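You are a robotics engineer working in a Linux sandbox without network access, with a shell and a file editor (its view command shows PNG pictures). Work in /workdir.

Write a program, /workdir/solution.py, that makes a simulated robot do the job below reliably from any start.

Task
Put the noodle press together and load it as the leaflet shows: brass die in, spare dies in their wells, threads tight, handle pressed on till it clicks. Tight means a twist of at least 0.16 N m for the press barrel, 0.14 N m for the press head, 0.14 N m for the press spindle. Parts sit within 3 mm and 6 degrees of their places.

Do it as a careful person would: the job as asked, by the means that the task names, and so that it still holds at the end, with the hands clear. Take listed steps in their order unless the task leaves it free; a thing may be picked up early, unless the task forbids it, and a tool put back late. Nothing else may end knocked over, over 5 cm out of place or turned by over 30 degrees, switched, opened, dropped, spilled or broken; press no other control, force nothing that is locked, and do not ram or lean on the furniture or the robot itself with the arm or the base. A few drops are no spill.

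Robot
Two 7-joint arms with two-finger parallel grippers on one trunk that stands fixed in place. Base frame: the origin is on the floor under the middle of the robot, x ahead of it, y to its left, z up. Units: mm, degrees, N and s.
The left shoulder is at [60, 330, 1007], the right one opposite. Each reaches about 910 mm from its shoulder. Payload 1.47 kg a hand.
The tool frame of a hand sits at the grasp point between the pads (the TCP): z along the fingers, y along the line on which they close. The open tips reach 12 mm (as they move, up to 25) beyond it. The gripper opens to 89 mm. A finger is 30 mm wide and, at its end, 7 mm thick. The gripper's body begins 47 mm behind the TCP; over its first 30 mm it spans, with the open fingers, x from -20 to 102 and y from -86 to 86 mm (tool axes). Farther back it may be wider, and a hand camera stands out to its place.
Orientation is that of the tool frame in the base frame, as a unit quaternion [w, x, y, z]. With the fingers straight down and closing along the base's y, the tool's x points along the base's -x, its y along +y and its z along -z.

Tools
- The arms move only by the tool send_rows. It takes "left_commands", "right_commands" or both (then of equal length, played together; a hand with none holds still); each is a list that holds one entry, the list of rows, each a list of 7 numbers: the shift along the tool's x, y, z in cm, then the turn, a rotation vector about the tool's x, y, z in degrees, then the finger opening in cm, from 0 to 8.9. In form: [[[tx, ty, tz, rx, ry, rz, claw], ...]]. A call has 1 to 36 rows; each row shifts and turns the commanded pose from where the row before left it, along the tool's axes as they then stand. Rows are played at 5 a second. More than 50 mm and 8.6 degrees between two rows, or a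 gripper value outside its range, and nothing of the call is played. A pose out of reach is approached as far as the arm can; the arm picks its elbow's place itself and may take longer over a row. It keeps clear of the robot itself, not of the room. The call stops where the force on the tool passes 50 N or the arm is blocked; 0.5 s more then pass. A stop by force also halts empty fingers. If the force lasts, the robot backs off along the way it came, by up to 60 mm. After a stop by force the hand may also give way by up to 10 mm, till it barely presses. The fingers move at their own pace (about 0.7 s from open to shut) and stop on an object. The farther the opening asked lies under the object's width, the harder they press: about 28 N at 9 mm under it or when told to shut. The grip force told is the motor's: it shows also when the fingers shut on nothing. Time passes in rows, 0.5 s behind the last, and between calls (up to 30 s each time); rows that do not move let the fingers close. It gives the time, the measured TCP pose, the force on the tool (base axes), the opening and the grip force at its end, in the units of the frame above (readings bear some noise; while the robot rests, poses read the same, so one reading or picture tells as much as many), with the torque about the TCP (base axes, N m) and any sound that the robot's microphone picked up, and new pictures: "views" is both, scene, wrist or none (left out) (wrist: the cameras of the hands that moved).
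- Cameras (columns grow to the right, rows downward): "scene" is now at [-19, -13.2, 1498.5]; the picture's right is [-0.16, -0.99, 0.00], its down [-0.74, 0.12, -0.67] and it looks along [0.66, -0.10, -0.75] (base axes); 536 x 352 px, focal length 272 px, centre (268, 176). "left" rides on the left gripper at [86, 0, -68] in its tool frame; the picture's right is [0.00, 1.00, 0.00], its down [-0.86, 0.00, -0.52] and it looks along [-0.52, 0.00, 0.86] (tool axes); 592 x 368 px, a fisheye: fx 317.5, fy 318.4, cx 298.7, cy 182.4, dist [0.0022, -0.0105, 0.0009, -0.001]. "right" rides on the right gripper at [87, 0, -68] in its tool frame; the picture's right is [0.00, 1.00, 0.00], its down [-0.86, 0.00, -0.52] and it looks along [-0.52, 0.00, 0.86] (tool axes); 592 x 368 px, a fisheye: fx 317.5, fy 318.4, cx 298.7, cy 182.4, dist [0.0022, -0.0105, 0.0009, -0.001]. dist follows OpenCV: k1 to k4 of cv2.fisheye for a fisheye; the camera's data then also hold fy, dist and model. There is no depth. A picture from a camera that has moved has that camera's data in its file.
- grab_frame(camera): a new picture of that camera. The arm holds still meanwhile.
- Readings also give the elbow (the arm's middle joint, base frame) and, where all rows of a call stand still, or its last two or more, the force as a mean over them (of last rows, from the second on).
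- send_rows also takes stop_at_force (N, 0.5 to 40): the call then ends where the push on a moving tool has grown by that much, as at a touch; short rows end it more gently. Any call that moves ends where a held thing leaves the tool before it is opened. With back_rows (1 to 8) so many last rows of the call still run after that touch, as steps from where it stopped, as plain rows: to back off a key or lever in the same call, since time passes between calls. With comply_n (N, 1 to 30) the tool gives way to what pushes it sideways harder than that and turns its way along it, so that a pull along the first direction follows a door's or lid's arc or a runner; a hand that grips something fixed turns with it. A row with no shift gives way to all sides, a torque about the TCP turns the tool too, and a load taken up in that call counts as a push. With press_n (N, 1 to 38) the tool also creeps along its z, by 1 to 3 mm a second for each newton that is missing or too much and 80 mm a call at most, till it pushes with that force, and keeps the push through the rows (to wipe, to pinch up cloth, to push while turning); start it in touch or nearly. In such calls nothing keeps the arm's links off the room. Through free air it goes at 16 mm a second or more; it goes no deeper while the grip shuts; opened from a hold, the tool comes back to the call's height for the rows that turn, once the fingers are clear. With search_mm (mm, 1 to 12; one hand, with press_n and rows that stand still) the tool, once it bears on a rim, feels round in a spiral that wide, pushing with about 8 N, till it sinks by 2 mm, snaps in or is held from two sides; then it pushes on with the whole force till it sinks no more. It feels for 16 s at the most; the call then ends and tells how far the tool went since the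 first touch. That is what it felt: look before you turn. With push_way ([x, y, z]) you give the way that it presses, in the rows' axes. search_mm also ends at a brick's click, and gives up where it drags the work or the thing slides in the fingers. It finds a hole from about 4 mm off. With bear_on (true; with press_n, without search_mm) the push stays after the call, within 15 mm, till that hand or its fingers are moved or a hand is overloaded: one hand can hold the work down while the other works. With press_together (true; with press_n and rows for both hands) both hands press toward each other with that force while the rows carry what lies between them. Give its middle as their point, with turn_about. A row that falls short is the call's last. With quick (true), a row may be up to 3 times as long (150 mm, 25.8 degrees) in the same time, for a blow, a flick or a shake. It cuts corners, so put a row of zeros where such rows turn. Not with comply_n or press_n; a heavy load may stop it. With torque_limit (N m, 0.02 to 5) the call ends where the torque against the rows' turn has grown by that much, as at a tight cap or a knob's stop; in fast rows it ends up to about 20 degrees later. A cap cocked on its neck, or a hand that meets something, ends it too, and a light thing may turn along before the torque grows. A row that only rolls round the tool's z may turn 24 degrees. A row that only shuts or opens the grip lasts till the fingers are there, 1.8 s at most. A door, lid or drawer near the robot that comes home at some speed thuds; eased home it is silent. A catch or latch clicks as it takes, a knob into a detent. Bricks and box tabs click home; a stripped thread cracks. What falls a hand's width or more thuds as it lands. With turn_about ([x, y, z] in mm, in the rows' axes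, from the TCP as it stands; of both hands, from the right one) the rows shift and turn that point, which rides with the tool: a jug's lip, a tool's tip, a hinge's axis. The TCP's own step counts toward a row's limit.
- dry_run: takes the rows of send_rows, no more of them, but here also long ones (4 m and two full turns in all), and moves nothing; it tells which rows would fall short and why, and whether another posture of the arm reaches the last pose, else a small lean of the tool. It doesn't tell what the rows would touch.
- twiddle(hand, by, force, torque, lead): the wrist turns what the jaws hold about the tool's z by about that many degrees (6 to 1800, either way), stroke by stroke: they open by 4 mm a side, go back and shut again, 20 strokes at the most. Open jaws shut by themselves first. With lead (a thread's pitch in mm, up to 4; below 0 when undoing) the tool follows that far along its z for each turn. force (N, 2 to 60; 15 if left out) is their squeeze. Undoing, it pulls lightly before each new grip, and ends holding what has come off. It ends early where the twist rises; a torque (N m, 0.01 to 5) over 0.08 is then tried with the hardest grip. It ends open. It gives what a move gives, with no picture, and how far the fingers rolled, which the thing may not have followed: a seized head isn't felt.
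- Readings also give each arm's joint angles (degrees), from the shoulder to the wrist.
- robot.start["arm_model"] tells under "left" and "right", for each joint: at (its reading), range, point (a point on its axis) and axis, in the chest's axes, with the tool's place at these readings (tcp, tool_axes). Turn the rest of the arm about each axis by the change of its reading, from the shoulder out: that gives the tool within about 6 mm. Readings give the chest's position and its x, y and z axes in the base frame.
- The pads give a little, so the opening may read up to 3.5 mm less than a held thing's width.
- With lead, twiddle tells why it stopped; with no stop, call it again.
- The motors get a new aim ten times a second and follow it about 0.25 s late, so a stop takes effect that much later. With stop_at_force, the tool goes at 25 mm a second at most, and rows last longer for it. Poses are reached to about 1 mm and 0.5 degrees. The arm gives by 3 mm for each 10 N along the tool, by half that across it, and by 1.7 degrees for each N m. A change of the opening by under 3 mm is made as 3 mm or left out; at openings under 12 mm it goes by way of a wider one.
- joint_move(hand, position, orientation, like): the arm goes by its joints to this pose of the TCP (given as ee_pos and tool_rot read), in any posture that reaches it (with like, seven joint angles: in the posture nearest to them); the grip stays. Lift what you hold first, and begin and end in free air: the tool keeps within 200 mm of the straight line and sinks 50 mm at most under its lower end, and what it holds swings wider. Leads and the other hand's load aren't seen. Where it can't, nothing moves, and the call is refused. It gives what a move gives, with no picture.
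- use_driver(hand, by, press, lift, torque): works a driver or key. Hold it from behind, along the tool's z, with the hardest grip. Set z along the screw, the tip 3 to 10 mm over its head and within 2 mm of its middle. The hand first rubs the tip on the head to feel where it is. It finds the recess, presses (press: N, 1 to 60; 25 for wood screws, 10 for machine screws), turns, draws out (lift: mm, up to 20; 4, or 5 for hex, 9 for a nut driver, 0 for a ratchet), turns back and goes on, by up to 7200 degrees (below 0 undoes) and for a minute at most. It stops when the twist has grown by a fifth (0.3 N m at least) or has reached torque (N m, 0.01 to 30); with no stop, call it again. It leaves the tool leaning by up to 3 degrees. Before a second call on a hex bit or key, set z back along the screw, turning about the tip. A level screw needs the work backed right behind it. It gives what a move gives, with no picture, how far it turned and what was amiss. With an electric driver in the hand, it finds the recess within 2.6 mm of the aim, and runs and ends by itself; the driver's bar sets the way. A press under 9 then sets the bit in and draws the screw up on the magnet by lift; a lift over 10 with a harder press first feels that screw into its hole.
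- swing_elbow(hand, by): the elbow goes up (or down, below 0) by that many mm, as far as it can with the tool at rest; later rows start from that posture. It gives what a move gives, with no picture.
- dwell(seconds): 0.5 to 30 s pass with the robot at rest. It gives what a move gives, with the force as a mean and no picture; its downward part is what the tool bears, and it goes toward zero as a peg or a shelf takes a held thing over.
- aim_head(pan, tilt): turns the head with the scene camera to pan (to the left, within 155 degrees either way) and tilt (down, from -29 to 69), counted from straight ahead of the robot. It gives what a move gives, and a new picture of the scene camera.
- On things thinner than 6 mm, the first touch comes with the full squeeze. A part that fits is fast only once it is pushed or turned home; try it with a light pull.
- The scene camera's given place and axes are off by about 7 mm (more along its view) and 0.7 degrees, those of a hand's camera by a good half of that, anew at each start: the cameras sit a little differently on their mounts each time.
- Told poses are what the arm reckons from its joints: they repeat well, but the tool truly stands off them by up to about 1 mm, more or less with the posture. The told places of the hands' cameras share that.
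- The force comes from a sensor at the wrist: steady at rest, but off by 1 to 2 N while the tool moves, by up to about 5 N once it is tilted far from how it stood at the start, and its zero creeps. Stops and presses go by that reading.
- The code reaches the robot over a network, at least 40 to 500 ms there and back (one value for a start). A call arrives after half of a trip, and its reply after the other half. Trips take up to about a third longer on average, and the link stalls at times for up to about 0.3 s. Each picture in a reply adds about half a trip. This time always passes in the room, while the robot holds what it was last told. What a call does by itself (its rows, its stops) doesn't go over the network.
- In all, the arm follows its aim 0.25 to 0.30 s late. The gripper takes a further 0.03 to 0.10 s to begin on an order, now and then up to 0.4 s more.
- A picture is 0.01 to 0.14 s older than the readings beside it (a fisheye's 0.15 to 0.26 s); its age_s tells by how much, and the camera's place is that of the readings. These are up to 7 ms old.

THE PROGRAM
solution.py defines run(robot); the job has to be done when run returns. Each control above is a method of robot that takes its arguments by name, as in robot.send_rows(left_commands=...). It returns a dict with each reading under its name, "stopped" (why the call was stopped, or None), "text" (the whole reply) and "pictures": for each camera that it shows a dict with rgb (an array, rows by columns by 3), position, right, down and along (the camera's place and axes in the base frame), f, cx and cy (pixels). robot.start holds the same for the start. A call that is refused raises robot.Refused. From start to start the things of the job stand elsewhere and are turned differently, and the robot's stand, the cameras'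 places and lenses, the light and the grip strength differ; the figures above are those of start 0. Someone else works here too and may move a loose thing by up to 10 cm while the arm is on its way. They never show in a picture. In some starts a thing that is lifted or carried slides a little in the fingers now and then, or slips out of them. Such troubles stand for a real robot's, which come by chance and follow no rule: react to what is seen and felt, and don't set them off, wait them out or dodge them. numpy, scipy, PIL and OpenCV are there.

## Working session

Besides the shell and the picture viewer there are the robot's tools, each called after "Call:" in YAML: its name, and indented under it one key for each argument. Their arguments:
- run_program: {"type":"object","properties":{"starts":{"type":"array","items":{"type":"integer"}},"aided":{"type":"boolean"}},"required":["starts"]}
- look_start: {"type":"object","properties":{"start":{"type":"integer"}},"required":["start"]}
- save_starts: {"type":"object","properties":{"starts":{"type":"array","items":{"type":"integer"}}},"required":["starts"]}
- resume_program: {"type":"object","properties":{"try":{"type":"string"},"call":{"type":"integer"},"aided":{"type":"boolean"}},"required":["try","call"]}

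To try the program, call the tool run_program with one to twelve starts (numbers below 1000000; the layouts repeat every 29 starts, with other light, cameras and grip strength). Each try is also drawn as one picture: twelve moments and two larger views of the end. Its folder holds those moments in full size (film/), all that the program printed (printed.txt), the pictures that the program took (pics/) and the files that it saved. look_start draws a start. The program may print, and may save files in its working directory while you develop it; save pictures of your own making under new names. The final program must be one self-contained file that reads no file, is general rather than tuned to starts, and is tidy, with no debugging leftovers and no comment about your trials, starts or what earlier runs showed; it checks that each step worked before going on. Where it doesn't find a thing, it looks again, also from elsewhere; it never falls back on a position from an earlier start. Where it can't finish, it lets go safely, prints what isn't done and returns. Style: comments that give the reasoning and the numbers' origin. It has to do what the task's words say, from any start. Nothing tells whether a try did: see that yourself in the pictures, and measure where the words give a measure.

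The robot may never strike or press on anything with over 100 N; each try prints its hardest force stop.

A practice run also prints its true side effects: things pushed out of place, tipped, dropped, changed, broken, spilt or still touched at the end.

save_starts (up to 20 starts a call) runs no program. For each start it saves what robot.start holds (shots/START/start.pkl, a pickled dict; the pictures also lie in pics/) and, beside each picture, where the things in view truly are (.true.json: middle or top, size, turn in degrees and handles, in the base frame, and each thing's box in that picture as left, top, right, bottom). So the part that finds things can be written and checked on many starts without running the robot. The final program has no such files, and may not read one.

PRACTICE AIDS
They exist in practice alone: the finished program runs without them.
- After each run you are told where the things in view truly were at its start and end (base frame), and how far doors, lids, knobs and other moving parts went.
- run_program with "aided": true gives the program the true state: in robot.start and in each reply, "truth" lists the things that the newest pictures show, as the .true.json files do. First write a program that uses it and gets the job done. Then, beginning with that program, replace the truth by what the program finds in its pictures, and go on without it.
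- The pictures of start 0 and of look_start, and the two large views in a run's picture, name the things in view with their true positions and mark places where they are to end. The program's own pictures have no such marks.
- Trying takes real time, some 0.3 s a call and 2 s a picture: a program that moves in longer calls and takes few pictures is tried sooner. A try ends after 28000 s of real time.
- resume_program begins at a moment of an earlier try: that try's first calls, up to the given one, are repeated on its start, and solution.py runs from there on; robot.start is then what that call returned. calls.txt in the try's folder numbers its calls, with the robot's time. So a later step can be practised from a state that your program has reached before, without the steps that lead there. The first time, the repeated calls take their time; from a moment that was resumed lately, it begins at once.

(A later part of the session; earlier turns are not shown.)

```bash
cd /workdir; tail -n 20 new/a_head.py; head -n 32 new/c_view.py; cat new/d_eyes.py
```

```text
            length, offset = np.linalg.norm(half), points - middle
            square = np.einsum("ij,ij->i", offset, offset)
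            near = np.flatnonzero(square < (room + length + radius + 2) ** 2)
            along = offset[near] @ half / length
            beside, over = np.sqrt(np.abs(square[near] - along ** 2)) - radius - 0.5, np.abs(along) - length - 1
            gap = np.where(np.minimum(beside, over) > 0, np.hypot(beside, over), np.maximum(beside, over))
            room[near] = np.minimum(room[near], gap)
        if self.leaflet is not None:
            (x, y, z), (half, height, slope) = self.leaflet.local(points).T, LEAFLET
            front = z * np.sin(np.radians(slope)) - x * np.cos(np.radians(slope))
            room = np.minimum(room, np.max([front, np.abs(y) - half - 10, z - height], axis=0))
        return room

    def clearance(self, pose, balls, *skip):
        """The least distance from these balls to the things, for each place in `pose`.  The table
        counts only for the hand's bulk: fingers and load are meant to come down to it."""
        centres = np.atleast_2d(pose.p)[:, None] + balls[:, :3] @ pose.axes.T
        room = self.room(centres.reshape(-1, 3), *skip).reshape(centres.shape[:2])
        room = np.where(balls[:, 3] > 10, np.minimum(room, centres[..., 2] - self.table), room)
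        return (room - balls[:, 3]).min(1)


# ---------------------------------------------------------------- pictures

def hidden(points, eye, tubes):
    """Which points have one of these tubes between them and the eye."""
    length = np.linalg.norm(tubes[:, 3:6] - tubes[:, :3], axis=1)
    axis = (tubes[:, 3:6] - tubes[:, :3]) / length[:, None]
    start, ray = points[:, None] - tubes[:, :3], (eye - points)[:, None]
    h, dh = (start * axis).sum(2), (ray * axis).sum(2) + 1e-9
    start, ray = start - h[..., None] * axis, ray - dh[..., None] * axis
    # The tubes are shrunk by 0.2 mm, so that they do not hide their own edges.
    first, last = np.sort(np.clip([(0.2 - h) / dh, (length - 0.2 - h) / dh], 0, 1), axis=0)
    a, b, c = (ray * ray).sum(2) + 1e-9, (start * ray).sum(2), (start * start).sum(2)
    near, enter, leave = (np.sqrt(np.abs(c + 2 * b * t + a * t * t))
                          for t in (np.clip(-b / a, first, last), first, last))
    solid = (tubes[:, 7] == 0) | (np.maximum(enter, leave) > tubes[:, 7] + 0.2)
    return ((last > first) & (near < tubes[:, 6] - 0.2) & solid).any(1)


def dotted(a, b, spacing):
    """Points along a line, each with the line's direction."""
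    a, b = np.array(a, float), np.array(b, float)
    length = np.linalg.norm(b - a)
    count = max(1, int(length / spacing))
    share = (np.arange(count)[:, None] + 0.5) / count
    return np.hstack([a + (b - a) * share, np.tile((b - a) / length, (count, 1))])


def outline(shape, eye, spacing):
    """The edges that a shape shows to `eye`, all in its own axes: points with their directions."""
    edges = []


def stamp(image, cell, pattern, ways):
    """Where on a map, and turned to which of `ways`, a pattern fits best: (score, row, column, way).
    The pattern is a sum of boxes (middle x, half x, half y, weight)."""
    size = int(max(np.hypot(abs(x) + dx, dy) for x, dx, dy, _ in pattern) / cell)
    around = lattice(*[np.arange(-size, size + 1) * cell] * 2, [0])
    best = []
    for way in ways:
        x, y, _ = (around @ turned(way * UP)).T
        kernel = sum(weight * ((np.abs(x - middle) < dx) & (np.abs(y) < dy))
                     for middle, dx, dy, weight in pattern).reshape(2 * size + 1, -1)
        scores = cv2.filter2D(np.float32(image), -1, kernel / kernel[kernel > 0].sum(),
                              borderType=cv2.BORDER_CONSTANT)
        best.append((scores.max(), *np.unravel_index(scores.argmax(), scores.shape), way))
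    return max(best)


class Eyes:
    """Keeps the bench up to date from pictures."""
    CELL = 3.0      # of the chart, which covers all of the table that the hands reach
    XS, YS = np.arange(400, 1100, CELL), np.arange(-720, 720, CELL)
    SEEN = 0.3      # a likeness halfway between a thing's and that of the bare table

    def __init__(self, bench):
        self.bench = bench
        self.fallen = set()     # parts that need not be upright on the table any more

    # ---- the cameras ----

    @staticmethod
    def seat(views):
        """A camera's shift from its told seat, by where it sees its own fingers."""
        shifts = lattice(np.arange(-8, 8.1), np.arange(-8, 8.1), np.arange(-12, 12.1, 1.5))
        scores = sum(view.agreement(finger_edges(view.gap)[::3], view.hand, -shifts @ view.told.T, 2, False)[0]
                     for view in views)

        def mount(x):
            return np.r_[shifts[scores.argmax()] + x, 0, 0, 0]

        def scene(x):
            for view in views:
                view.mounted(mount(x))
            return [(view, lambda view=view: finger_edges(view.gap), view.hand) for view in views]

        x = fit(scene, (5, 5, 5), (5, 3, 2))
        scene(x)
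        return mount(x)

    def calibrate(self, views, mount):
        """The camera's mount and the stand's spot that suit the fingers and the stand in all of
        these views.  The spreads are those that the robot's description gives."""
        shape, stand, others = self.bench.press(), self.bench.stand, self.bench.tubes("stand")
        found = []
        for view in views:
            sight = Sight(shape, [view], others)
            own = sight.track(stand, 12, (3, 3, 3, 1))
            if sight.likeness(own)[0] < self.SEEN + 0.1:
                raise Trouble("the stand is no longer where it was")
            found += [view.snap(view.visible(shape, own, others, 2)[0], own, 2),
                      view.snap(finger_edges(view.gap), view.hand, 2)]

        def scene(x):
            at, rows = Spot.at(stand.foot + x[6:9], stand.way + x[9]), []
            for view in views:
                view.mounted(mount + x[:6])
                rows += [(view, lambda view=view: view.visible(shape, at, others, 2)[0], at),
                         (view, lambda view=view: finger_edges(view.gap), view.hand)]
            return rows

        x = fit(scene, (3, 3, 3, 0.5, 0.5, 0.5, 5, 5, 5, 1), (12, 3, 2, 2), found)
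        at = scene(x)[0][2]
        if min(Sight(shape, [view], others).likeness(at)[0] for view in views) < self.SEEN + 0.1:
            raise Trouble("the views of the stand do not agree")
        return mount + x[:6], at

    # ---- the whole table ----

    def survey(self, views):
        """The pictures are laid on the table's plane; their median is a chart of its colours."""
        bench = self.bench
        points = lattice(self.XS, self.YS, [bench.table + 7]).reshape(len(self.XS), len(self.YS), 3)
        chart = np.ma.median(np.ma.stack([view.tints(points) for view in views]), axis=0).filled(0)
        points = points - 7 * UP

        # The leaflet is a white card, so a long straight border between wood and white.  The
        # near part of the chart is left out, since the table's edge looks much the same.
        score, *cell, way = stamp(np.sign(chart[..., 2] - 0.15) * (points[..., 0] > 580), self.CELL,
                                  [(15, 15, LEAFLET[0], 1), (-15, 15, LEAFLET[0], -1)], range(-45, 46))
        bench.leaflet = Spot.at(points[tuple(cell)], way) if score > 1.2 else None      # of at most 2

        # The stand is a green plate with wood all round it and a pale label on one side.
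        sight = Sight(bench.press(), views, np.zeros((0, 8)))
        _, *cell, way = stamp(chart[..., 1] > 0.35, self.CELL, [
            (0, PLATE[0] + 12, PLATE[1] + 12, -1), (0, *PLATE[:2], 2), (*LABEL, -2)], range(-180, 180, 3))
        guesses = [Spot.at(points[tuple(cell)], way)] + [bench.stand] * (bench.stand is not None)
        stand = max((sight.track(guess, 8, (3, 3, 0, 3)) for guess in guesses),
                    key=lambda spot: sight.likeness(spot)[0])
        if sight.likeness(stand)[0] < self.SEEN:
            raise Trouble("the stand is not to be seen")
        bench.stand = stand

        # Whatever else stands out from the wood around it may be a part.
        ground = cv2.medianBlur(np.uint8(np.clip(chart * 100 + 128, 0, 255)), 45) / 100 - 1.28
        relief = cv2.GaussianBlur(np.linalg.norm((chart - ground) * (0.6, 1, 1), axis=2), (0, 0), 2)
        peaks = points[(relief == cv2.dilate(relief, np.ones((15, 15)))) & (relief > 0.08)]
        self.find_parts(views, peaks[(peaks[:, 0] > 470) & (peaks[:, 0] < 1000)])

    def rate(self, name, sight, spot):
        """About 1 for a thing that shows its usual share of edges and has its usual colour."""
        usual, *colour = LOOKS[name]
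        off = np.linalg.norm((sight.tint(spot) - colour) * (0.5, 1, 1)) / (0.7 + np.linalg.norm(colour))
        return min(sight.likeness(spot)[0] / usual, 1) - 1.4 * off

    def find_parts(self, views, places):
        bench, kept = self.bench, {}
        for name, spot in bench.loose.items():
            sight = Sight(SHAPES[name], views, bench.tubes(name))
            spot = sight.track(spot, 5, (2, 2, 0, 3 * self.oblong(name, spot)))
            if self.rate(name, sight, spot) > 0.5:
                kept[name] = spot
        bench.loose = kept
        wanted = [name for name in LOOKS if name not in kept and name not in bench.fitted]
        places = list(places[bench.room(places + 8 * UP) > 0])
        # The stand drowns on the chart whatever has fallen on or beside it.
        beside = list(bench.stand.place(np.vstack([lattice((-95, -32, 32, 95), range(-130, 131, 65), [0]),
                                                   lattice((-30, 30), (-68, 0, 68), [PLATE[2] + 1])])))

        found, others = [], bench.tubes()
        shifts = lattice(*[np.arange(-36, 37, 3.0)] * 2, [0])   # a peak may lie at a part's end
        for name in wanted:
            fallen = name in self.fallen
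            tilts = (0,) * (name != "spindle") + (PARTS[name].lies if fallen else ())
            for place, tilt in product(places + beside * fallen, tilts):
                near = sorted(views, key=lambda view: np.linalg.norm(view.eye - place))[:4]
                ways = range(0, 360, 12) if tilt % 180 else range(0, 180, 12) if name == "handle" else [0]
                spot, rough = Sight(SHAPES[name], near, others).search(
                    [resting(name, place, way, tilt) for way in ways], shifts)
                if rough > 0.4 * LOOKS[name][0]:
                    sight = Sight(SHAPES[name], views, others)
                    spot = sight.refine(spot, (3, 3, 3 * fallen, 5 * self.oblong(name, spot)))
                    found.append((self.rate(name, sight, spot), name, spot))
        # The surest first; nothing can lie where something else has been found.
        best = {}
        for score, name, spot in sorted(found, key=lambda row: -row[0]):
            if score > 0.2 and name not in best and bench.room(spot.place([SHAPES[name].middle]))[0] > 4:
                best[name], bench.loose[name] = score, spot

        # The spindle only stands in its holder, and a part may have fallen onto its own opening.
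        for name in wanted:
            spots = [bench.loose["holder"]] if name == "spindle" and "holder" in bench.loose else []
            if name in self.fallen:
                part = PARTS[name]
                heights = [part.rest if part.pitch else part.home] + [part.rim] * (name not in WELLS)
                spots += [Spot.at(bench.target(name, height)) for height in heights]
            for spot in spots:
                sight = Sight(SHAPES[name], views, bench.tubes(name))
                spot = sight.track(spot, 5, (2, 2, 0, 5 * self.oblong(name, spot)),
                                   range(0, 180, 12) if name == "handle" else [0])
                score = self.rate(name, sight, spot)
                if score > best.get(name, 0.2):
                    best[name], bench.loose[name] = score, spot

    # ---- single things, from close by ----

    @staticmethod
    def oblong(name, spot):
        """Whether it can be seen which way the thing points."""
        return name == "handle" or 1 < spot.tilt < 179

    def locate(self, view, name, span):
        """A loose part's spot, and its likeness there."""
        spot, shape = self.bench.loose[name], SHAPES[name]
        oblong = self.oblong(name, spot)
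        if name == "spindle" and abs(spot.foot[2] - self.bench.table) < 1:
            shape = Shape(np.vstack([shape.tubes, SHAPES["holder"].tubes]))     # which shows better
        sight = Sight(shape, [view], self.bench.tubes(name, "holder"))
        # The wide search keeps a part that has been moved a little from passing for one that has not.
        spots = [sight.track(spot, reach, (3, 3, 0, 5 * oblong), range(-42, 43, 7) if oblong else [0])
                 for reach in {min(span, 6), span}]
        return max(((spot, sight.likeness(spot)[0]) for spot in spots), key=lambda row: row[1])

    def refit(self, view, hold=None):
        """Measure the press anew, from where the hand works on it."""
        bench = self.bench
        others = bench.tubes("stand")
        if hold is not None:
            others = np.vstack([others, hold.spot(view.hand).tubes(SHAPES[hold.part.name])])
        sight = Sight(bench.press(), [view], others)
        stand = sight.track(bench.stand, 8, (3, 3, 0, 1))
        if sight.likeness(stand)[0] < self.SEEN:
            raise Trouble("the press is no longer where it was")
        bench.stand = stand

    def slide(self, view, hold):
        """The hold as it is now.  One picture tells nothing of depth, so this rests on a part
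        sliding downward; what is under 2.5 mm is the picture's own doubt, and is left to touch."""
        name, spot = hold.part.name, hold.spot(view.hand)
        sight = Sight(SHAPES[name], [view], np.zeros((0, 8)))
        found = sight.refine(sight.search([spot], np.arange(-17, 4, 0.5)[:, None] * UP)[0], (0, 0, 3))
        # What lies below the part is round too, so the new place has to show it clearly better.
        better = sight.likeness(found)[0] > max(self.SEEN, sight.likeness(spot)[0] + 0.08)
        return hold.measured(view.hand, found) if better and spot.foot[2] - found.foot[2] > 2.5 else hold

    def study(self, views, name):
        """Measure a fallen part in all its freedoms, since it may lean on something."""
        bench, shape, spot = self.bench, SHAPES[name], self.bench.loose[name]
        for view in views * DISC:
            view.discount(bench.press(), bench.stand)
        sight = Sight(shape, views, bench.tubes(name, "holder"))
        turns = range(-90, 91, 10) if self.oblong(name, spot) else [0]
        spot = sight.track(spot, 10, (3, 3, 3, 5 * self.oblong(name, spot)), turns)
        tips = [tip * unit(way) for tip in range(0, 181, 20)
                for way in spaced(0, 360, 22 / (np.sin(np.radians(tip)) + 0.06))]
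        shifts = lattice(*[np.arange(-10.5, 11, 1.5)] * 2, np.arange(-20, 20.1, 2))
        rough = sorted((sight.search([sight.stepped(spot, 0, tip)], shifts)[0] for tip in tips), key=sight.evidence)
        spot = max((sight.refine(start, (3, 3, 3, 3, 8, 8)) for start in [spot] + rough[-10:]), key=sight.evidence)
        if spot.tilt > 90 and not PARTS[name].pitch:    # it has the same outline either way up
            spot = sight.stepped(spot, 0, 180 * spot.axes[:, 0])
        if sight.likeness(spot)[0] < 0.5 * LOOKS[name][0]:
            raise Trouble(f"the {name} is no longer where it was")
        middle, flat = spot.place(shape.middle), bench.settled(name, spot)
        off, slant = (middle - flat.place(shape.middle))[2], abs(spot.tilt - flat.tilt)
        if name == "handle" and flat.tilt % 180 == 0:
            # Its hub's top is plain.  Lying on its side it is stood on end just as if upside down.
            plain = np.mean([self.face(view, middle + 10 * UP, 7)[0] for view in views]) < 0.085
            flat = bench.settled(name, Spot.at(middle + (-10 if plain else 10) * UP, flat.way, 0 if plain else 180))
        if slant > 20:
            bench.loose[name] = Spot.at(spot.foot, bearing(spot.axes[:, 2]), spot.tilt)
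        else:       # a slight slant rights itself when the part is set down
            bench.loose[name] = flat.moved(off * (abs(off) > 2.5 or slant > 8) * UP)

    @staticmethod
    def face(view, top, half):
        """How spotted and how red the level square round this point is."""
        steps = np.arange(-half, half + 0.1, 0.5)
        tints = view.tints(top + lattice(steps, steps, [0]).reshape(len(steps), -1, 3)).data
        light = cv2.GaussianBlur(tints[..., 0], (0, 0), 1.5)
        return np.std(light - cv2.GaussianBlur(light, (0, 0), 6)), -np.median(tints[..., 1])

    def seated(self, view, name):
        """Whether a part is seen in its place.  An empty opening is as round as the part, so its
        face has to tell: dies have holes, the piston is red, and none is green like the stand.
        The bounds lie about midway between the faces that they tell apart."""
        bench, part = self.bench, PARTS[name]
        bench.fitted.pop(name, None)
        spot = Spot.at(bench.target(name, part.home))
        sight = Sight(SHAPES[name], [view], bench.tubes(name))
        found = sight.track(spot, 6, (2, 2, 0, 0))
        spotted, red = self.face(view, found.foot + part.height * UP, 13)
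        if (sight.likeness(found)[0] < 0.5 * LOOKS[name][0] or red < -0.3
                or (spotted > 0.038, red > 0.1) != (name.endswith("die"), name == "piston")):
            return False
        # Tubes centre their parts; a shallow well may not.  The task allows 3 mm.
        if name in WELLS and np.linalg.norm(found.foot - spot.foot) > 2.5:
            bench.loose[name] = found
            return False
        bench.fit(name, part.home)
        return True
```

```bash
cd /workdir; cat new/b_arm.py new/e_plan.py
```

```text
# ---------------------------------------------------------------- the arms

class Arm:
    # By the arm model the wrist lies 247 mm behind the TCP and 76 mm off the tool's axis, and is
    # at most 649 mm from the shoulder.  The last 15 mm are slow and soft, so they are not used.
    STRETCH = 634
    ROLL = 155      # the last joint turns 175 degrees either way from the arm's own plane

    def __init__(self, robot, side):
        self.robot, self.side = robot, side
        self.sign = 1 if side == "left" else -1
        start = robot.start
        self.shoulder = (np.array(start["chest position"]) + np.array(start["chest axes"]).T
                         @ start["arm_model"][side]["point"][0])
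        self.mount = None       # the camera's shift and turn against its told seat
        self.hold = None
        self.heard = []
        self.take(start)
        self.gap = self.read("finger_gap")
        self.sync()

    def take(self, reply):
        self.reply = reply
        if reply.get("heard"):
            self.heard.append(str(reply["heard"]))

    def read(self, key):
        return np.array(self.reply[f"{self.side}_{key}"], float)

    def force(self):
        """The mean over the still rows where the last call had them."""
        return self.read("mean force" if f"{self.side}_mean force" in self.reply else "contact_force")

    def twist(self, point):
        """Torque on the tool about the upright line through this point."""
        return self.read("torque")[2] + np.cross((self.read("ee_pos") - point) / 1000, self.force())[2]

    def hand(self):
        w, x, y, z = self.read("tool_rot")
        return Spot(self.read("ee_pos"), Rotation.from_quat([x, y, z, w]).as_matrix())

    def sync(self):
        """Count further rows from the measured pose, which cancels the arm's sag."""
        self.aim = self.hand()

    def radial(self, point):
        return bearing(point - self.shoulder)

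    def posed(self, hand):
        heading = self.radial(hand.foot) + wrap(bearing(hand.axes[:, 1]) + 90 - self.radial(hand.foot))
        return Pose(hand.foot, heading, np.degrees(np.arctan2(hand.axes[2, 0], -hand.axes[2, 2])))

    def now(self):
        return self.posed(self.hand())

    def aimed(self):
        return self.posed(self.aim)

    def holds(self):
        """Free jaws read up to 0.2 N.  Their pads give by up to 3.5 mm."""
        return self.read("finger_force") > 0.4 and abs(self.read("finger_gap") + 2 - self.hold.part.width) < 5.5

    def check_hold(self):
        if self.hold is not None and not self.holds():
            self.take(self.robot.dwell(seconds=0.5))    # on soft dough the force flickers
            if not self.holds():
                name, self.hold = self.hold.part.name, None
                raise Trouble(f"the {name} is not in the {self.side} hand")

    def wound(self):
        """Whether the elbow has wandered, so that a joint may come to its end."""
        return np.abs(self.read("joint angles")[[0, 2]]).max() > 60

    def reaches(self, pose):
        """For each place in `pose`."""
        z = pose.axes[:, 2]
        wrist = pose.p - 247 * z - self.shoulder
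        stretch = np.hypot(wrist @ z, np.linalg.norm(np.cross(wrist, z), axis=-1) - 76)
        return (stretch <= self.STRETCH) & (np.abs(pose.heading - self.radial(pose.p)) <= self.ROLL)

    def play(self, poses, gap=None, rest=0, **options):
        """One row for each pose, then `rest` still rows.  Returns why it stopped, or None."""
        self.gap = self.gap if gap is None else gap
        rows, (p, axes) = [], self.aim
        for pose in poses:
            # The robot rounds shifts to 0.1 mm; rounding here keeps that from adding up.
            shift = np.round(axes.T @ (pose.p - p), 1)
            turn = np.round(rotvec(axes.T @ pose.axes), 2)
            rows.append([*(shift / 10).tolist(), *turn.tolist(), float(self.gap) / 10])
            p, axes = p + axes @ shift, axes @ turned(turn)
        rows += [[0.0] * 6 + [float(self.gap) / 10]] * rest
        self.aim = Spot(p, axes)
        for first in range(0, len(rows), 36):
            commands = {f"{self.side}_commands": [rows[first:first + 36]]}
            self.take(self.robot.send_rows(**commands, **options))
            if self.reply["stopped"]:
                self.sync()
                break
        stopped = self.reply["stopped"]
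        if gap is None:
            self.check_hold()
        return stopped

    def move(self, *ways, step=45, rest=1, **options):
        """Through these poses, in rows of at most `step` mm and 8 degrees."""
        ways, poses = [self.aimed(), *ways], []
        for a, b in zip(ways, ways[1:]):
            rows = max(np.linalg.norm(b.p - a.p) / step, np.hypot(b.heading - a.heading, b.lean - a.lean) / 8)
            poses += [a.toward(b, share) for share in spaced(0, 1, 1 / max(rows, 1))]
        return self.play(poses, rest=rest, **options)

    def go(self, *ways, **options):
        """A move through free air, which has to arrive."""
        stopped = self.move(*ways, rest=2, **options)
        off = np.linalg.norm(self.hand().foot - ways[-1].p)
        self.sync()
        if stopped or off > 6:
            raise Trouble(f"the {self.side} hand did not arrive ({stopped or f'{off:.0f} mm off'})")

    def settle(self, pose):
        """Take out what the last move left, down to the joints' dead band."""
        for _ in range(2):
            self.sync()
            if np.linalg.norm(self.aim.foot - pose.p) > 0.5:
                self.move(pose)

    def grip(self, gap, hold=None):
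        """Set the jaws; `hold` is what they then have to have between them."""
        if self.play([], gap=gap, rest=3):      # a soft part can end the call before the jaws are there
            self.play([], gap=gap, rest=3)
        self.hold = hold
        self.check_hold()
        self.sync()

    def unwind(self, pose):
        """Go by the joints, into the posture with the elbow up and the last joint mid-range."""
        x, y, z, w = Rotation.from_matrix(pose.axes).as_quat().tolist()
        radial = float(self.radial(pose.p))
        like = [-self.sign * radial, 35, 0, 90, 0, 55, self.sign * (pose.heading - radial)]
        self.take(self.robot.joint_move(hand=self.side, position=pose.p.tolist(),
                                        orientation=[w, x, y, z], like=[float(a) for a in like]))
        self.sync()

    def look(self):
        picture = self.robot.grab_frame(camera=self.side)["pictures"][self.side]
        mount = np.zeros(6) if self.mount is None else self.mount
        return View(picture, self.hand().foot, float(self.read("finger_gap")), mount)


def route(bench, arm, goal, gap):
    """The cheapest way to `goal`, on a grid that is strung along the straight way.  Every step
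    costs its length times a toll.  The toll keeps 20 to 30 mm from things; it keeps an empty hand
    above the tallest loose part, and a load low and back from the table's edge, in case it falls."""
    start, hold = arm.now(), arm.hold
    balls = np.vstack([hand_balls(hold.part.width), hold.balls()]) if hold else hand_balls(max(arm.gap, gap))
    ahead, (levels, rest) = (goal.p - start.p) * (1, 1, 0), divmod(goal.p[2] - start.p[2], 14)
    turn = np.hypot(goal.heading - start.heading, goal.lean - start.lean)
    line = [start.toward(goal._replace(p=start.p + ahead + rest * UP), share) for share in
            np.linspace(0, 1, int(max(np.linalg.norm(ahead) / (20 if hold else 30), turn / 7, 2)) + 2)]
    side = unit(bearing(ahead) + 90 if np.linalg.norm(ahead) > 60 else arm.radial(start.p))
    offsets = lattice(np.arange(-6, 7), np.arange(-30, 31)) @ np.array([23 * side, 14 * UP])
    first, last = len(offsets) // 2, len(offsets) // 2 + int(levels)
    toll, room = np.full((2, len(line), len(offsets)), np.inf)
    for i, pose in enumerate(line):
        pose = pose.moved(offsets)
        height = pose.p[:, 2] + (balls[:, :3] @ pose.axes[2] - balls[:, 3]).min() - bench.table
        usable = arm.reaches(pose) & (height > 8) & (height < 310)
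        usable[first] |= i == 0
        usable[last] |= i == len(line) - 1
        pose, height = pose._replace(p=pose.p[usable]), height[usable]
        room[i, usable] = free = bench.clearance(pose, balls)
        toll[i, usable] = 1 + 300 * (free < 3) + (
            (np.maximum(20 - free, 0) / 4) ** 2 + height / 40
            + np.maximum(min(start.p[0], goal.p[0]) - pose.p[:, 0], 0) / 10 if hold else
            (np.maximum(30 - free, 0) / 6) ** 2 + np.maximum(110 - height, 0) / 25)

    shape, toll, room = (len(line), 13, 61), toll.ravel(), room.ravel()
    points = (np.array([pose.p for pose in line])[:, None] + offsets).reshape(-1, 3)
    nodes = np.flatnonzero(np.isfinite(toll))
    reached = np.array(np.unravel_index(nodes, shape)).T[:, None] + lattice((0, 1), (-1, 0, 1), (-1, 0, 1))
    inside = ((reached >= 0) & (reached < shape)).all(2)
    a, b = nodes[np.nonzero(inside)[0]], np.ravel_multi_index(reached[inside].T, shape)
    cost = (np.linalg.norm(points[a] - points[b], axis=1) + 3) * (toll[a] + toll[b])
    _, before = dijkstra(coo_matrix((cost, (a, b)), (len(toll),) * 2), indices=first, return_predecessors=True)
    path = [len(toll) - len(offsets) + last]
    while before[path[0]] >= 0:
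        path.insert(0, before[path[0]])
    if path[0] != first or room[path].min() < min(3, room[first] - 2, room[path[-1]] - 2):
        raise Trouble(f"no free way for the {arm.side} hand")
    ways = np.array([[*points[node], *line[node // len(offsets)][1:]] for node in path])
    ways[1:-1] = (ways[:-2] + 2 * ways[1:-1] + ways[2:]) / 4    # round off the grid's corners
    return [Pose(way[:3], *way[3:]) for way in ways[1:]]


# ---------------------------------------------------------------- choosing a grip

class Plan(NamedTuple):
    arm: Arm
    hold: Hold
    put: Pose           # where the hand sets the part in, or down
    sweep: float = 0    # how far it turns there, clockwise
    take: float = 0     # its heading at the pick, counted from the part's way
    tilt: float = 0     # of the part at the pick, counted toward the heading
    opening: float = 0

    def grasp(self, spot):
        radial = self.arm.radial(spot.foot)
        return self.hold.pose(spot.foot, radial + wrap(spot.way + self.take - radial), self.tilt)

    def rise(self):
        """The lift that takes the fingertips 15 mm over the part."""
        axes = tool(0, self.hold.lean - self.tilt)
        tubes = self.hold.spot(Spot(np.zeros(3), axes)).tubes(SHAPES[self.hold.part.name])
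        return (extent(tubes, UP) - tip(self.hold.part.width) * axes[2, 2] + 15 * abs(axes[2, 0]) + 15) * UP


class Planner:
    """Finds the hand, lean and headings that serve both at the pick and at the put.  Far places
    are only reached with a leaning tool, and a part keeps its lean in the hand.  Each choice is
    (cost, plan); leaning, turning away from straight ahead and tight room all cost."""
    LEANS = [*range(-40, -9, 3), -5, 0, 5, *range(10, 62, 3)]     # beyond these the hand meets the table
    NONE = (np.inf, None)

    def __init__(self, bench, arms):
        self.bench, self.arms = bench, arms

    @staticmethod
    def leaning(lean):
        """Under 10 degrees the fingers hide what the camera is to see."""
        return max(abs(lean), 20 - abs(lean)) ** 2 / 80

    def at_press(self, arm, hold):
        part, bench = hold.part, self.bench
        radial = arm.radial(bench.target(part.name, 0))
        if part.name in WELLS:
            # The wrist has to lean away from the tall press.
            outward = bench.stand.way + 90 * np.sign(WELLS[part.name][1]) + 180 * (hold.lean > 0)
            options = [(abs(off) / 5, radial + wrap(outward + off - radial), 0) for off in range(-50, 51, 10)]
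        elif part.pitch:
            options = [((120 - sweep) / 8, radial + sweep / 2, sweep) for sweep in (120, 100, 80)]
        elif part.name == "handle":
            options = [(0, radial + 55, 110)]   # a square comes round every 90 degrees; the rest tightens
        else:
            options = [(abs(off) / 5, radial + off, 0) for off in (0, 20, -20)]
        # The fingertips are meant to come close to the press; the rest of the hand is not.
        balls = hand_balls(part.width + 12)
        balls = balls[(balls[:, 3] > 10) | (balls[:, 2] < 15) & (part.name in WELLS)]
        feet = np.array([bench.target(part.name, height) for height in (part.rest, part.rim + 20)])
        for cost, first, sweep in sorted(options) if self.LEANS[0] <= hold.lean <= self.LEANS[-1] else []:
            poses = [hold.pose(feet, first - turn) for turn in {0, sweep / 2, sweep}]
            if all(arm.reaches(pose).all() for pose in poses) and all(
                    bench.clearance(pose, balls + (0, 0, 0, 9) * (balls[:, 3:] > 10), part.name).min() > 3
                    for pose in poses):
                return cost + self.leaning(hold.lean), Plan(arm, hold, hold.pose(feet[0], first), sweep)
        return self.NONE

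    def ends(self, part, tilt, lean):
        """The tilts, with their costs, at which a part can be let go that the hand has at `tilt` while
        it leans by `lean`.  Within about half of its tipping angle it falls onto its foot.  If the
        hand cannot turn it that far, it is laid down on its side or as it was."""
        standing = 0.6 * np.degrees(np.arctan2(2 * SHAPES[part.name].tubes[0, 6], part.height))
        ends = [(end, end) for end in np.arange(0, standing, 6) if part.name != "spindle"]
        ends += [(100 + 2 * end, end) for end in sorted({*part.lies, 180}) if end < abs(tilt) + 20]
        ends = [(cost, end * (np.sign(tilt) or 1)) for cost, end in ends]
        return [(cost + self.leaning(lean + tilt - end), end) for cost, end in ends
                if self.LEANS[0] <= lean + tilt - end <= self.LEANS[-1]]

    def on_table(self, arm, hold, tilt, near):
        """Set a part down at this tilt, on a free place.  One that is left lying gets its top toward
        the robot's side, from where the next grip can raise it."""
        part, bench = hold.part, self.bench
        turns = np.arange(-120, 121, 40) if abs(tilt) < 45 else np.array([-120, 120]) - 180 * (tilt < 0)
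        places = lattice(np.arange(600, 720, 30), arm.sign * np.arange(60, 520, 30), [bench.table])
        away = np.linalg.norm(places - near, axis=1) / 20 + (places[:, 0] - 600) / 15
        away += np.maximum(105 - bench.room(places + 10 * UP, part.name), 0)
        balls = np.vstack([hand_balls(part.width + 12), hold.balls()])
        for place, turn in product(places[np.argsort(away)[:6]], sorted(wrap(turns), key=abs)):
            heading = arm.radial(place) + turn
            pose = hold.pose(resting(part.name, place, heading, tilt).foot, heading, tilt)
            both = pose.moved(np.array([0, 60])[:, None] * UP)
            if arm.reaches(both).all() and bench.clearance(both, balls, part.name).min() > 8:
                return 0, Plan(arm, hold, pose)
        return self.NONE

    def taken(self, plan, tilt):
        """The plan, with the best heading and opening for the pick."""
        arm, part = plan.arm, plan.hold.part
        spot = self.bench.loose[part.name]
        if part.name == "handle" and tilt % 180 == 0:
            # Jaws that close askew swing the bar nearly into line, which lets a far one be
            # reached.  To be stood on its end, though, it has to be quite straight.
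            skews = range(-40, 41, 10) if abs(wrap(plan.hold.lean - plan.put.lean, 180)) < 45 else [0]
            options = [(abs(skew), side + skew, 46 + 0.9 * abs(skew)) for side in (0, 180) for skew in skews]
        else:
            takes = [180 * (tilt < 0)] if tilt % 180 else range(0, 360, 10)
            options = [(0, take, part.width + 16) for take in takes]
        near, best = plan.put.heading - plan.sweep / 2 - arm.radial(plan.put.p), self.NONE
        for cost, take, opening in options:
            plan = plan._replace(take=take, tilt=tilt, opening=opening)
            pose = plan.grasp(spot)
            cost += abs(pose.heading - arm.radial(pose.p) - near) / 12
            both = pose.moved(np.array([0 * UP, plan.rise()]))
            if cost < best[0] and arm.reaches(both).all():
                skip = (part.name, "holder") if part.name == "spindle" else (part.name,)
                room = self.bench.clearance(both, hand_balls(opening), *skip).min()
                cost += 2 * max(0, 14 - room)
                if room > 2 and cost < best[0]:
                    best = cost, plan
        return best

    def carry(self, part, to_press):
        """How to take a loose part to the press, or to a free place; None if there is no way."""
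        spot, best = self.bench.loose[part.name], self.NONE
        tilt = round(spot.tilt)
        for lean, arm, tilt in product(sorted(self.LEANS, key=self.leaning), self.arms, {tilt, -tilt}):
            # Each hand prefers its own side of the press.
            cost = self.leaning(lean) + max(0, arm.sign * (self.bench.stand.foot[1] - spot.foot[1])) / 10
            for more, end in [(0, tilt)] if to_press else self.ends(part, tilt, lean):
                hold = Hold.planned(part, lean + tilt, tilt, end) if cost + more < best[0] else None
                if hold is None:
                    continue
                put, plan = self.at_press(arm, hold) if to_press else self.on_table(arm, hold, end, spot.foot)
                if cost + more + put < best[0]:
                    take, plan = self.taken(plan, tilt)
                    if cost + more + put + take < best[0]:
                        best = cost + more + put + take, plan
        return best[1]

    def rid(self, arm):
        """How to set down what a hand holds, or None."""
        hold, now = arm.hold, arm.now()
        for _, end in sorted(self.ends(hold.part, hold.lean - now.lean, now.lean)):
            plan = self.on_table(arm, hold, end, now.p)[1]
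            if plan is not None:
                return plan.put
        return None

    def in_place(self, part, busy):
        """How to turn a part that is on the press already."""
        options = [(cost + 12 * (arm is not busy), plan) for arm, lean in product(self.arms, range(10, 50, 3))
                   for cost, plan in [self.at_press(arm, Hold.planned(part, lean))]]
        plan = min(options, key=lambda option: option[0])[1]
        if plan is None:
            raise Trouble(f"no hand can turn the {part.name}")
        return plan
```

```bash
cd /workdir; cat new/f_job.py
```

```text
# ---------------------------------------------------------------- the job

class Job:
    TRIES = 8       # for each step; a fallen part can take three of them to get back on its feet
    # Where to try a part when it lands on its opening's rim: rings of about its clearance.
    PROBES = [0 * UP] + [radius * unit(angle) for radius, step in ((1.3, 90), (2.6, 45))
                         for angle in range(0, 360, step)]

    def __init__(self, robot):
        self.robot = robot
        self.bench = Bench()
        self.arms = [Arm(robot, "left"), Arm(robot, "right")]
        self.eyes = Eyes(self.bench)
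        self.planner = Planner(self.bench, self.arms)
        self.busy = self.arms[1]    # the arm that is over the work; the other one is parked
        self.surveys = 0
        self.troubled = False   # the last step did not come to its end
        self.tables = {}        # the table's height as each camera has measured it
        self.twists = {}        # the greatest that each thread has borne

    # ---- moving about ----

    def home(self, arm):
        return Pose(self.bench.point(540, arm.sign * 420, 240), 0.0, 20.0)

    def park(self, arm):
        self.travel(arm, self.home(arm))
        if arm.wound():
            arm.unwind(self.home(arm))

    def travel(self, arm, goal, gap=None):
        if self.busy is not arm:
            self.park(self.busy)
        self.busy = arm
        arm.go(*route(self.bench, arm, goal, arm.gap if gap is None else gap), gap=gap)

    def backed(self, arm, pose, distance):
        """The pose, drawn back along the fingers by as much of this as there is reach and room."""
        poses = pose.moved(-np.linspace(distance, 0, 10)[:, None] * pose.axes[:, 2])
        good = arm.reaches(poses) & (self.bench.clearance(poses, hand_balls(70)) > 10)
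        return pose._replace(p=poses.p[good.argmax()]) if good.any() else pose

    # ---- looking ----

    def survey(self):
        """Both cameras look over their halves of the table, each time from somewhat elsewhere."""
        ahead, aside = ((0, 0), (-40, 50), (0, -40))[self.surveys % 3]
        self.surveys += 1
        views = []
        for arm in sorted(self.arms, key=lambda arm: arm is not self.busy):
            own = []
            for y, lean in ((50, 50), (160, 36), (270, 50), (380, 36))[::1 if arm is self.busy else -1]:
                place = self.bench.point(600 + ahead, arm.sign * (y + aside) - 50, 280)
                self.travel(arm, Pose(place, 0.0, lean), gap=60)
                own.append(arm.look())
            if arm.mount is None:
                arm.mount = self.eyes.seat(own)
            views += own
        self.eyes.survey(views)

    def regard(self, arm, point, distance, swing=0, least=15, aside=0):
        """A view of a point with the least lean that serves, or None."""
        heading = arm.radial(point) + swing
        for lean in range(least, 62, 5):
            # The point is kept a little above the picture's middle, off the fingers.
            ahead = View.SEAT + distance * np.array([-0.45, 0, 0.89]) + (0, aside, 0)
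            pose = Pose(point - tool(heading, lean) @ ahead, heading, lean)
            if arm.reaches(pose) and self.bench.clearance(pose, hand_balls(60))[0] > 20:
                self.travel(arm, pose, gap=60)
                return arm.look()
        return None

    def inspect(self, arm, part):
        """Look down into a part's opening, and measure the press anew."""
        least = (35, 25, 15)[self.surveys % 3]      # after trouble, with the glare elsewhere
        for distance in range(190, 360, 40):
            view = self.regard(arm, self.bench.target(part.name, part.rim), distance, 0, least)
            if view is not None:
                self.eyes.refit(view)
                return view
        raise Trouble(f"the {arm.side} camera cannot get over the press")

    def calibrate(self, arm):
        """Views of the stand from several sides and heights, with it in the middle and at the
        sides of the picture, fix the camera's true mount and the table's height."""
        views = [self.regard(arm, self.bench.target("", 10), *how) for how in (
            (270, 0, 25, -150), (270, 0, 25, 150), (240, 60, 25), (220, 20, 45), (215, 0, 15), (240, -60, 25))]
        views = [view for view in views if view is not None]
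        if len(views) < 3:
            raise Trouble(f"the {arm.side} camera cannot get round the stand")
        arm.mount, self.bench.stand = self.eyes.calibrate(views, arm.mount)
        self.tables[arm.side] = self.bench.stand.foot[2]
        self.bench.stand = self.bench.stand.moved((self.bench.table - self.bench.stand.foot[2]) * UP)
        self.bench.level(np.mean(list(self.tables.values())))

    def get_ready(self):
        if self.bench.stand is None:
            self.survey()
        for arm in self.arms[::-1]:
            if arm.side not in self.tables:
                self.calibrate(arm)

    # ---- picking up and setting down ----

    def lifted(self, arm, pose):
        """The pose, raised until the load is free of holder or tube, but so little that a part
        stays on its foot if it slips."""
        poses = pose.moved(np.arange(11, 42, 3)[:, None] * UP)
        free = self.bench.clearance(poses, arm.hold.balls()) > 6
        return pose._replace(p=poses.p[free.argmax() if free.any() else -1])

    def pick(self, plan):
        arm, part, bench = plan.arm, plan.hold.part, self.bench
        name, rise = part.name, plan.rise()
        if arm.wound():
            self.park(arm)
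        # First from high enough to clear the part if it has been moved a little, then from close by.
        for back, span in ((80, 42), (0, 6)):
            self.travel(arm, self.backed(arm, plan.grasp(bench.loose[name]).moved(rise), back), gap=plan.opening)
            spot, likeness = self.eyes.locate(arm.look(), name, span)
            if likeness < self.eyes.SEEN * LOOKS[name][0] / 0.7 or np.linalg.norm(spot.foot - bench.loose[name].foot) > 12:
                raise Trouble(f"the {name} is no longer where it was")
            bench.loose[name] = spot
        pose = plan.grasp(spot)
        arm.go(pose.moved(rise - 8 * UP))
        if arm.move(pose, step=5, stop_at_force=6) and arm.now().p[2] > pose.p[2] + 3:
            raise Trouble(f"the fingers met something on their way down to the {name}")
        if not arm.reply["stopped"]:
            arm.settle(pose)
        else:
            arm.move(arm.now().moved(UP))       # off the table, so that the jaws can close
        self.eyes.fallen.add(name)
        if name == "dough":
            # It dents from 7 N; 4 mm under its width is 2 N, which carries it.  Squeezed and in the
            # fingers' shade it has no clear edges to measure.
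            arm.grip(part.width - 4, plan.hold)
        else:
            if plan.opening > part.width + 21:      # a bar that is swung into line rides up on the pads
                arm.grip(0)
                arm.grip(part.width + 8)
            arm.grip(0, plan.hold)
            spot, likeness = self.eyes.locate(arm.look(), name, 4)
            if likeness < 0.5 * self.eyes.SEEN:
                arm.grip(plan.opening)
                raise Trouble(f"the {name} sits wrongly in the jaws")
        arm.hold = plan.hold.measured(arm.hand(), spot)
        del bench.loose[name]
        arm.go(self.lifted(arm, arm.now()), step=10)

    def let_go(self, arm):
        plan = Plan(arm, arm.hold, arm.now(), tilt=arm.hold.lean - arm.now().lean)
        arm.grip(arm.hold.part.width + 12)
        arm.go(arm.now().moved(plan.rise()), step=12)

    def set_down(self, arm, pose):
        """Carry the held part to this pose on the table and leave it there."""
        name = arm.hold.part.name
        self.travel(arm, self.lifted(arm, pose))
        arm.move(pose.moved(-6 * UP), step=2, stop_at_force=3)
        self.bench.loose[name] = self.bench.settled(name, arm.hold.spot(arm.hand()))
        self.let_go(arm)

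    def examine(self, name):
        """Look at a fallen part from three sides."""
        middle = self.bench.loose[name].place(SHAPES[name].middle)
        arm = min(self.arms, key=lambda arm: np.linalg.norm(middle - arm.shoulder) - 100 * (arm is self.busy))
        views = [self.regard(arm, middle, 210, swing, least) or self.regard(arm, middle, 260, swing / 2, least)
                 for swing, least in ((-55, 10), (55, 10), (0, 30))]
        views = [view for view in views if view is not None]
        if views:
            self.eyes.study(views, name)

    def stand_up(self, part):
        """Take a part to a free place, and turn it toward upright on the way."""
        if part.name == "head" and self.bench.loose["head"].tilt > 1:
            part = part._replace(width=62, band=(0, 12.5))      # its disc covers the knob
        plan = self.planner.carry(part._replace(low=part.band[0] + 2 if part.band[0] else -np.inf), False)
        if plan is None:
            raise Trouble(f"no hand can take the {part.name} where it is")
        self.pick(plan)
        self.set_down(plan.arm, plan.put)

    def fetch(self, part):
        """Pick a part up and carry it to just over its opening, and measure the press from there."""
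        bench, name = self.bench, part.name
        for _ in range(6):
            if name not in bench.loose:
                self.eyes.fallen.add(name)
                raise Trouble(f"the {name} is not to be seen")
            if name in self.eyes.fallen:
                self.examine(name)
            # Only a part that rests flat on the table sits in the hand as it is reckoned to.
            # The spindle cannot stand there, and goes in as it is taken.
            spot = bench.loose[name]
            flat = resting(name, bench.point(0, 0), 0, part.lies[0] * (name == "spindle" and spot.tilt > 1))
            ready = abs(spot.tilt - flat.tilt) < 1 and abs(spot.foot[2] - flat.foot[2]) < 1
            plan = self.planner.carry(part, True) if ready else None
            if plan is not None:
                break
            self.stand_up(part)
        else:
            raise Trouble(f"the {name} cannot be brought to where a hand can use it")
        arm = plan.arm
        if name in WELLS:
            self.inspect(arm, part)
        self.pick(plan)
        # It may slide by 15 mm on the way.  The barrel has to clear the die as well.
        height = part.rim + 16 + 10 * (name == "barrel")
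        self.travel(arm, arm.hold.pose(bench.target(name, height), plan.put.heading))
        view = arm.look()
        arm.hold, stand = self.eyes.slide(view, arm.hold), bench.stand
        self.eyes.refit(view, arm.hold)
        if name in WELLS:       # from so low, the picture only tells that the press is still there
            bench.stand = stand
        return plan

    def foot_height(self, arm):
        return arm.hand().place(arm.hold.foot)[2] - self.bench.table

    def lower(self, plan, offset, height, force=4, pushes=3):
        """Let the part down beside its target by `offset` until it touches or its foot is at
        `height`.  Within the opening's chamfer further pushes guide it in.  Tells the foot's height."""
        arm, part = plan.arm, plan.hold.part

        def pose(height):
            return arm.hold.pose(self.bench.target(part.name, height) + offset, plan.put.heading)

        if self.foot_height(arm) < part.rim + 4:
            arm.go(arm.now().moved((part.rim + 5 - self.foot_height(arm)) * UP), step=5)
        arm.go(pose(part.rim + 5), step=10)
        arm.settle(pose(part.rim + 5))
        for _ in range(pushes):
            arm.move(pose(height), step=1.5, stop_at_force=force)
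            if not part.rest + 2 < self.foot_height(arm) < part.rim - 1:
                break
        return self.foot_height(arm)

    def set_in(self, part):
        """Dies, dough and piston are lowered into their openings and let go."""
        bench, name = self.bench, part.name
        # One that has fallen and is not seen lying about may have fallen into its place.
        if name in bench.loose and np.linalg.norm(bench.loose[name].foot - bench.target(name, part.home)) < 6:
            del bench.loose[name]
        for _ in range(3):
            if name in bench.loose:
                plan = self.fetch(part)
                if not any(self.lower(plan, offset, part.rest - 3 * (name in WELLS)) < part.rest + 2.5
                           for offset in self.PROBES):
                    raise Trouble(f"the {name} does not go in")
                self.let_go(plan.arm)
                bench.fit(name, part.home)
            if self.eyes.seated(self.inspect(self.busy, part), name):
                return
            if name not in bench.loose:
                self.eyes.fallen.add(name)
                break
        raise Trouble(f"the {name} is not in its place")

    # ---- threads ----

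    def turn(self, arm, axis, heading, step, pitch=0.0, **options):
        """Turn the hand about the upright line through `axis`, following a thread's pitch."""
        start = arm.aimed()
        poses = [Pose(axis + turned(angle * UP) @ (start.p - axis) + pitch * angle / 360 * UP,
                      start.heading + angle, start.lean) for angle in spaced(0, heading - start.heading, step)]
        return arm.play(poses, **options)

    def tighten(self, plan, axis, zero, name):
        """Go on in steps of 2 degrees, of about 0.1 N m, while the hand has sweep left.  Tells whether
        the twist got to 1.6 times what is asked: that margin is about eight times the reading's noise."""
        arm = plan.arm
        while arm.aimed().heading > plan.put.heading - plan.sweep + 1:
            self.turn(arm, axis, arm.aimed().heading - 2, 2, rest=3)
            twist = arm.twist(axis) - zero
            self.twists[name] = max(self.twists.get(name, 0), twist)
            if twist >= 1.6 * PARTS[name].tight:
                return True
        return False

    def engage(self, part):
        """Set a part on its thread and give it a first turn; a light pull tells if it has caught."""
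        plan = self.fetch(part)
        arm = plan.arm
        for offset in self.PROBES:
            if self.lower(plan, offset, part.rest - 5) > part.rest + 3.5:
                continue
            arm.move(arm.aimed().moved(-1.5 * UP))
            self.turn(arm, self.bench.target("", 0) + offset, plan.put.heading - plan.sweep, 7, part.pitch,
                      torque_limit=0.13)
            arm.sync()
            before, angle = arm.now(), plan.put.heading - arm.now().heading
            arm.move(before.moved(5 * UP), step=1.5, rest=2)    # the arm gives: about 4 N
            if arm.now().p[2] < before.p[2] + 3:
                arm.move(before)
                self.bench.fit(part.name, part.rest - part.pitch * angle / 360)
                return self.let_go(arm)
        raise Trouble(f"the {part.name}'s thread does not catch")

    def screw_on(self, part):
        """Stroke by stroke, since the tool's own axis cannot be set upright that far out."""
        bench, name = self.bench, part.name
        if name not in bench.fitted:
            self.engage(part)
        plan = self.planner.in_place(part, self.busy)
        arm, first, height = plan.arm, plan.put.heading, bench.fitted[name].foot[2]
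        self.travel(arm, plan.hold.pose(bench.target("", height), first).moved(plan.rise()), gap=part.width + 12)
        self.eyes.refit(arm.look())
        axis, seated = bench.target("", 0), 0
        pose = plan.hold.pose(bench.target("", height), first)
        if arm.move(pose, step=5, stop_at_force=6):
            raise Trouble(f"the fingers met something on their way down to the {name}")
        # Pads slip and strokes are cut short, so twice the thread's turns are allowed for.
        for _ in range(int(((height - part.home) / part.pitch + 0.5) * 720 / plan.sweep) + 2):
            arm.sync()
            arm.move(plan.hold.pose(bench.target("", height), first), rest=2)
            arm.grip(0, plan.hold)
            # A stop takes effect 0.25 s late, so the stroke is slow where the seat may come.
            near = height - part.home < part.pitch * (plan.sweep + 40) / 360
            stopped = self.turn(arm, axis, first - plan.sweep, 3.4 if near else 7, part.pitch, torque_limit=0.13)
            height = max(height - part.pitch * (first - arm.now().heading) / 360, part.home)
            bench.fit(name, height)
            arm.grip(part.width + 12)
            tight = False
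            if stopped and near:
                # The sensor's zero changes with the wrist's turn, so it is read here, with open jaws.
                zero = arm.twist(axis)
                arm.grip(0, plan.hold)
                tight = self.tighten(plan, axis, zero, name)
                arm.grip(part.width + 12)
            # On the thin spindle the pads may slip before it is tight; the handle finishes that.
            seated += height == part.home or bool(stopped and near)
            if tight or name == "spindle" and seated > 1:
                bench.fit(name, part.home)
                return arm.go(arm.now().moved(plan.rise()), step=12)
            self.turn(arm, axis, first, 8)
        raise Trouble(f"the {name} does not get tight")

    # ---- the handle ----

    def key(self, plan, offset):
        """Turn the handle on the spindle's top under a light push until it drops onto the square."""
        arm, part, axis = plan.arm, plan.hold.part, self.bench.target("", 0) + offset
        top = self.lower(plan, offset, part.rest - 4, force=3, pushes=1)
        if top > part.rim - 6:
            zero = arm.twist(axis)
            arm.move(arm.aimed().moved(-3 * UP))
            for heading in spaced(plan.put.heading, plan.put.heading - plan.sweep, 4):
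                self.turn(arm, axis, heading, 4, rest=2)
                if arm.twist(axis) - zero > 0.1:    # just on, and wedged: back to the middle of its play
                    self.turn(arm, axis, heading + 7, 7, rest=2)
                    break
                if self.foot_height(arm) < top - 2.2:
                    break
            # Friction may hold it halfway; each push starts afresh from where the square has led the hand.
            for _ in range(3):
                before = self.foot_height(arm)
                arm.sync()
                arm.move(arm.now().moved((part.rest - 4 - before) * UP), step=1.5, stop_at_force=5)
                if not part.rest + 2 < self.foot_height(arm) < before - 1:
                    break
        return self.foot_height(arm) < part.rim - 7

    def fit_handle(self, part):
        bench = self.bench
        if part.name not in bench.fitted:
            plan = self.fetch(part)
            arm = plan.arm
            arm.heard.clear()
            offset = next((offset for offset in self.PROBES if self.key(plan, offset)), None)
            if offset is None:
                raise Trouble("the handle does not find the spindle's square")
            # A handle that has given way in the jaws is as low as one that is on the square, but it
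            # cannot twist the spindle.  Like a ratchet it is set on anew when the sweep is used up.
            axis, rounds = bench.target("", 0) + offset, 0
            while not self.tighten(plan, axis, arm.twist(axis), "spindle") and not self.clicked(arm):
                rounds += 1
                self.turn(arm, axis, arm.aimed().heading + 5, 5)
                if rounds > 4 or not self.key(plan, offset):
                    raise Trouble("the handle does not tighten the spindle")
            bench.fit(part.name, part.rest, arm.hold.spot(arm.hand()).way)
            self.let_go(arm)
        self.click(part)

    @staticmethod
    def clicked(arm):
        return any("snap" in sound or "click" in sound for sound in arm.heard)

    def click(self, part):
        """The pads would slide on the hub, so the shut fingertips push on its top."""
        arm, top = self.busy, self.bench.target("", part.rest + part.height)
        heading = arm.radial(top)
        for lean in range(8, 50, 2):    # leaning, they touch with their low edge
            pose = Pose(top - tool(heading, lean) @ (-14, 0, tip(0)), heading, lean)
            if arm.reaches(pose.moved(15 * UP)):
                break
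        self.travel(arm, pose.moved(15 * UP), gap=0)
        arm.grip(0)
        arm.move(pose.moved(-6 * UP), step=1.5, stop_at_force=4)
        # The arm gives about 1 mm for each N.  A catch takes 35 N at most, and the robot stops at 50.
        for _ in range(18):
            if self.clicked(arm) or arm.force()[2] > 42:
                break
            arm.move(arm.aimed().moved(arm.force() * (0.3, 0.3, 0) - 3 * UP), rest=3)
        arm.move(pose.moved(15 * UP), step=10)
        arm.sync()
        if not self.clicked(arm):
            raise Trouble("the handle has not clicked")

    # ---- trouble ----

    def free_hand(self):
        """Leave what the hand holds where it is safe, and lift the hand off the work."""
        arm = self.busy
        arm.sync()
        if arm.hold is not None and not arm.move(arm.now().moved(25 * UP), step=4, stop_at_force=5):
            part = arm.hold.part
            if part.name == "spindle" and "holder" in self.bench.loose and abs(arm.hold.lean) < 62:
                holder = self.bench.loose["holder"].foot
                pose = arm.hold.pose(holder, arm.radial(holder))
            else:
                pose = self.planner.rid(arm)
            if pose is not None:
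                return self.set_down(arm, pose)
        # It is fast on the press, or gone.
        arm.grip(min(max(arm.read("finger_gap") + 12, arm.gap), 89))
        arm.move(arm.now().moved(30 * UP), step=6, stop_at_force=10)
        arm.sync()

    def attempt(self, step, *arguments):
        """Whether the step got done; after any trouble the hand is freed and the table looked over."""
        for _ in range(self.TRIES):
            try:
                if self.troubled:
                    self.free_hand()
                    self.survey()
                self.troubled = True
                step(*arguments)
                self.troubled = False
                return True
            except (Trouble, self.robot.Refused) as trouble:
                print(f"Trouble: {trouble}.")
        return False

    def work(self):
        for arm in self.arms:
            arm.unwind(self.home(arm))
        left = list(PARTS)
        if self.attempt(self.get_ready):
            for name, part in PARTS.items():
                step = self.screw_on if part.pitch else self.fit_handle if name == "handle" else self.set_in
                # Each part of the press needs those before it; the spare dies need none.
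                if (name == left[0] or name in WELLS) and self.attempt(step, part):
                    left.remove(name)
        self.attempt(self.park, self.busy)
        left += [f"{name}'s thread" for name, part in PARTS.items()
                 if name not in left and self.twists.get(name, 0) < part.tight]
        print(f"Not done: {', '.join(left)}." if left else "The press is assembled and loaded.")


def run(robot):
    Job(robot).work()
```

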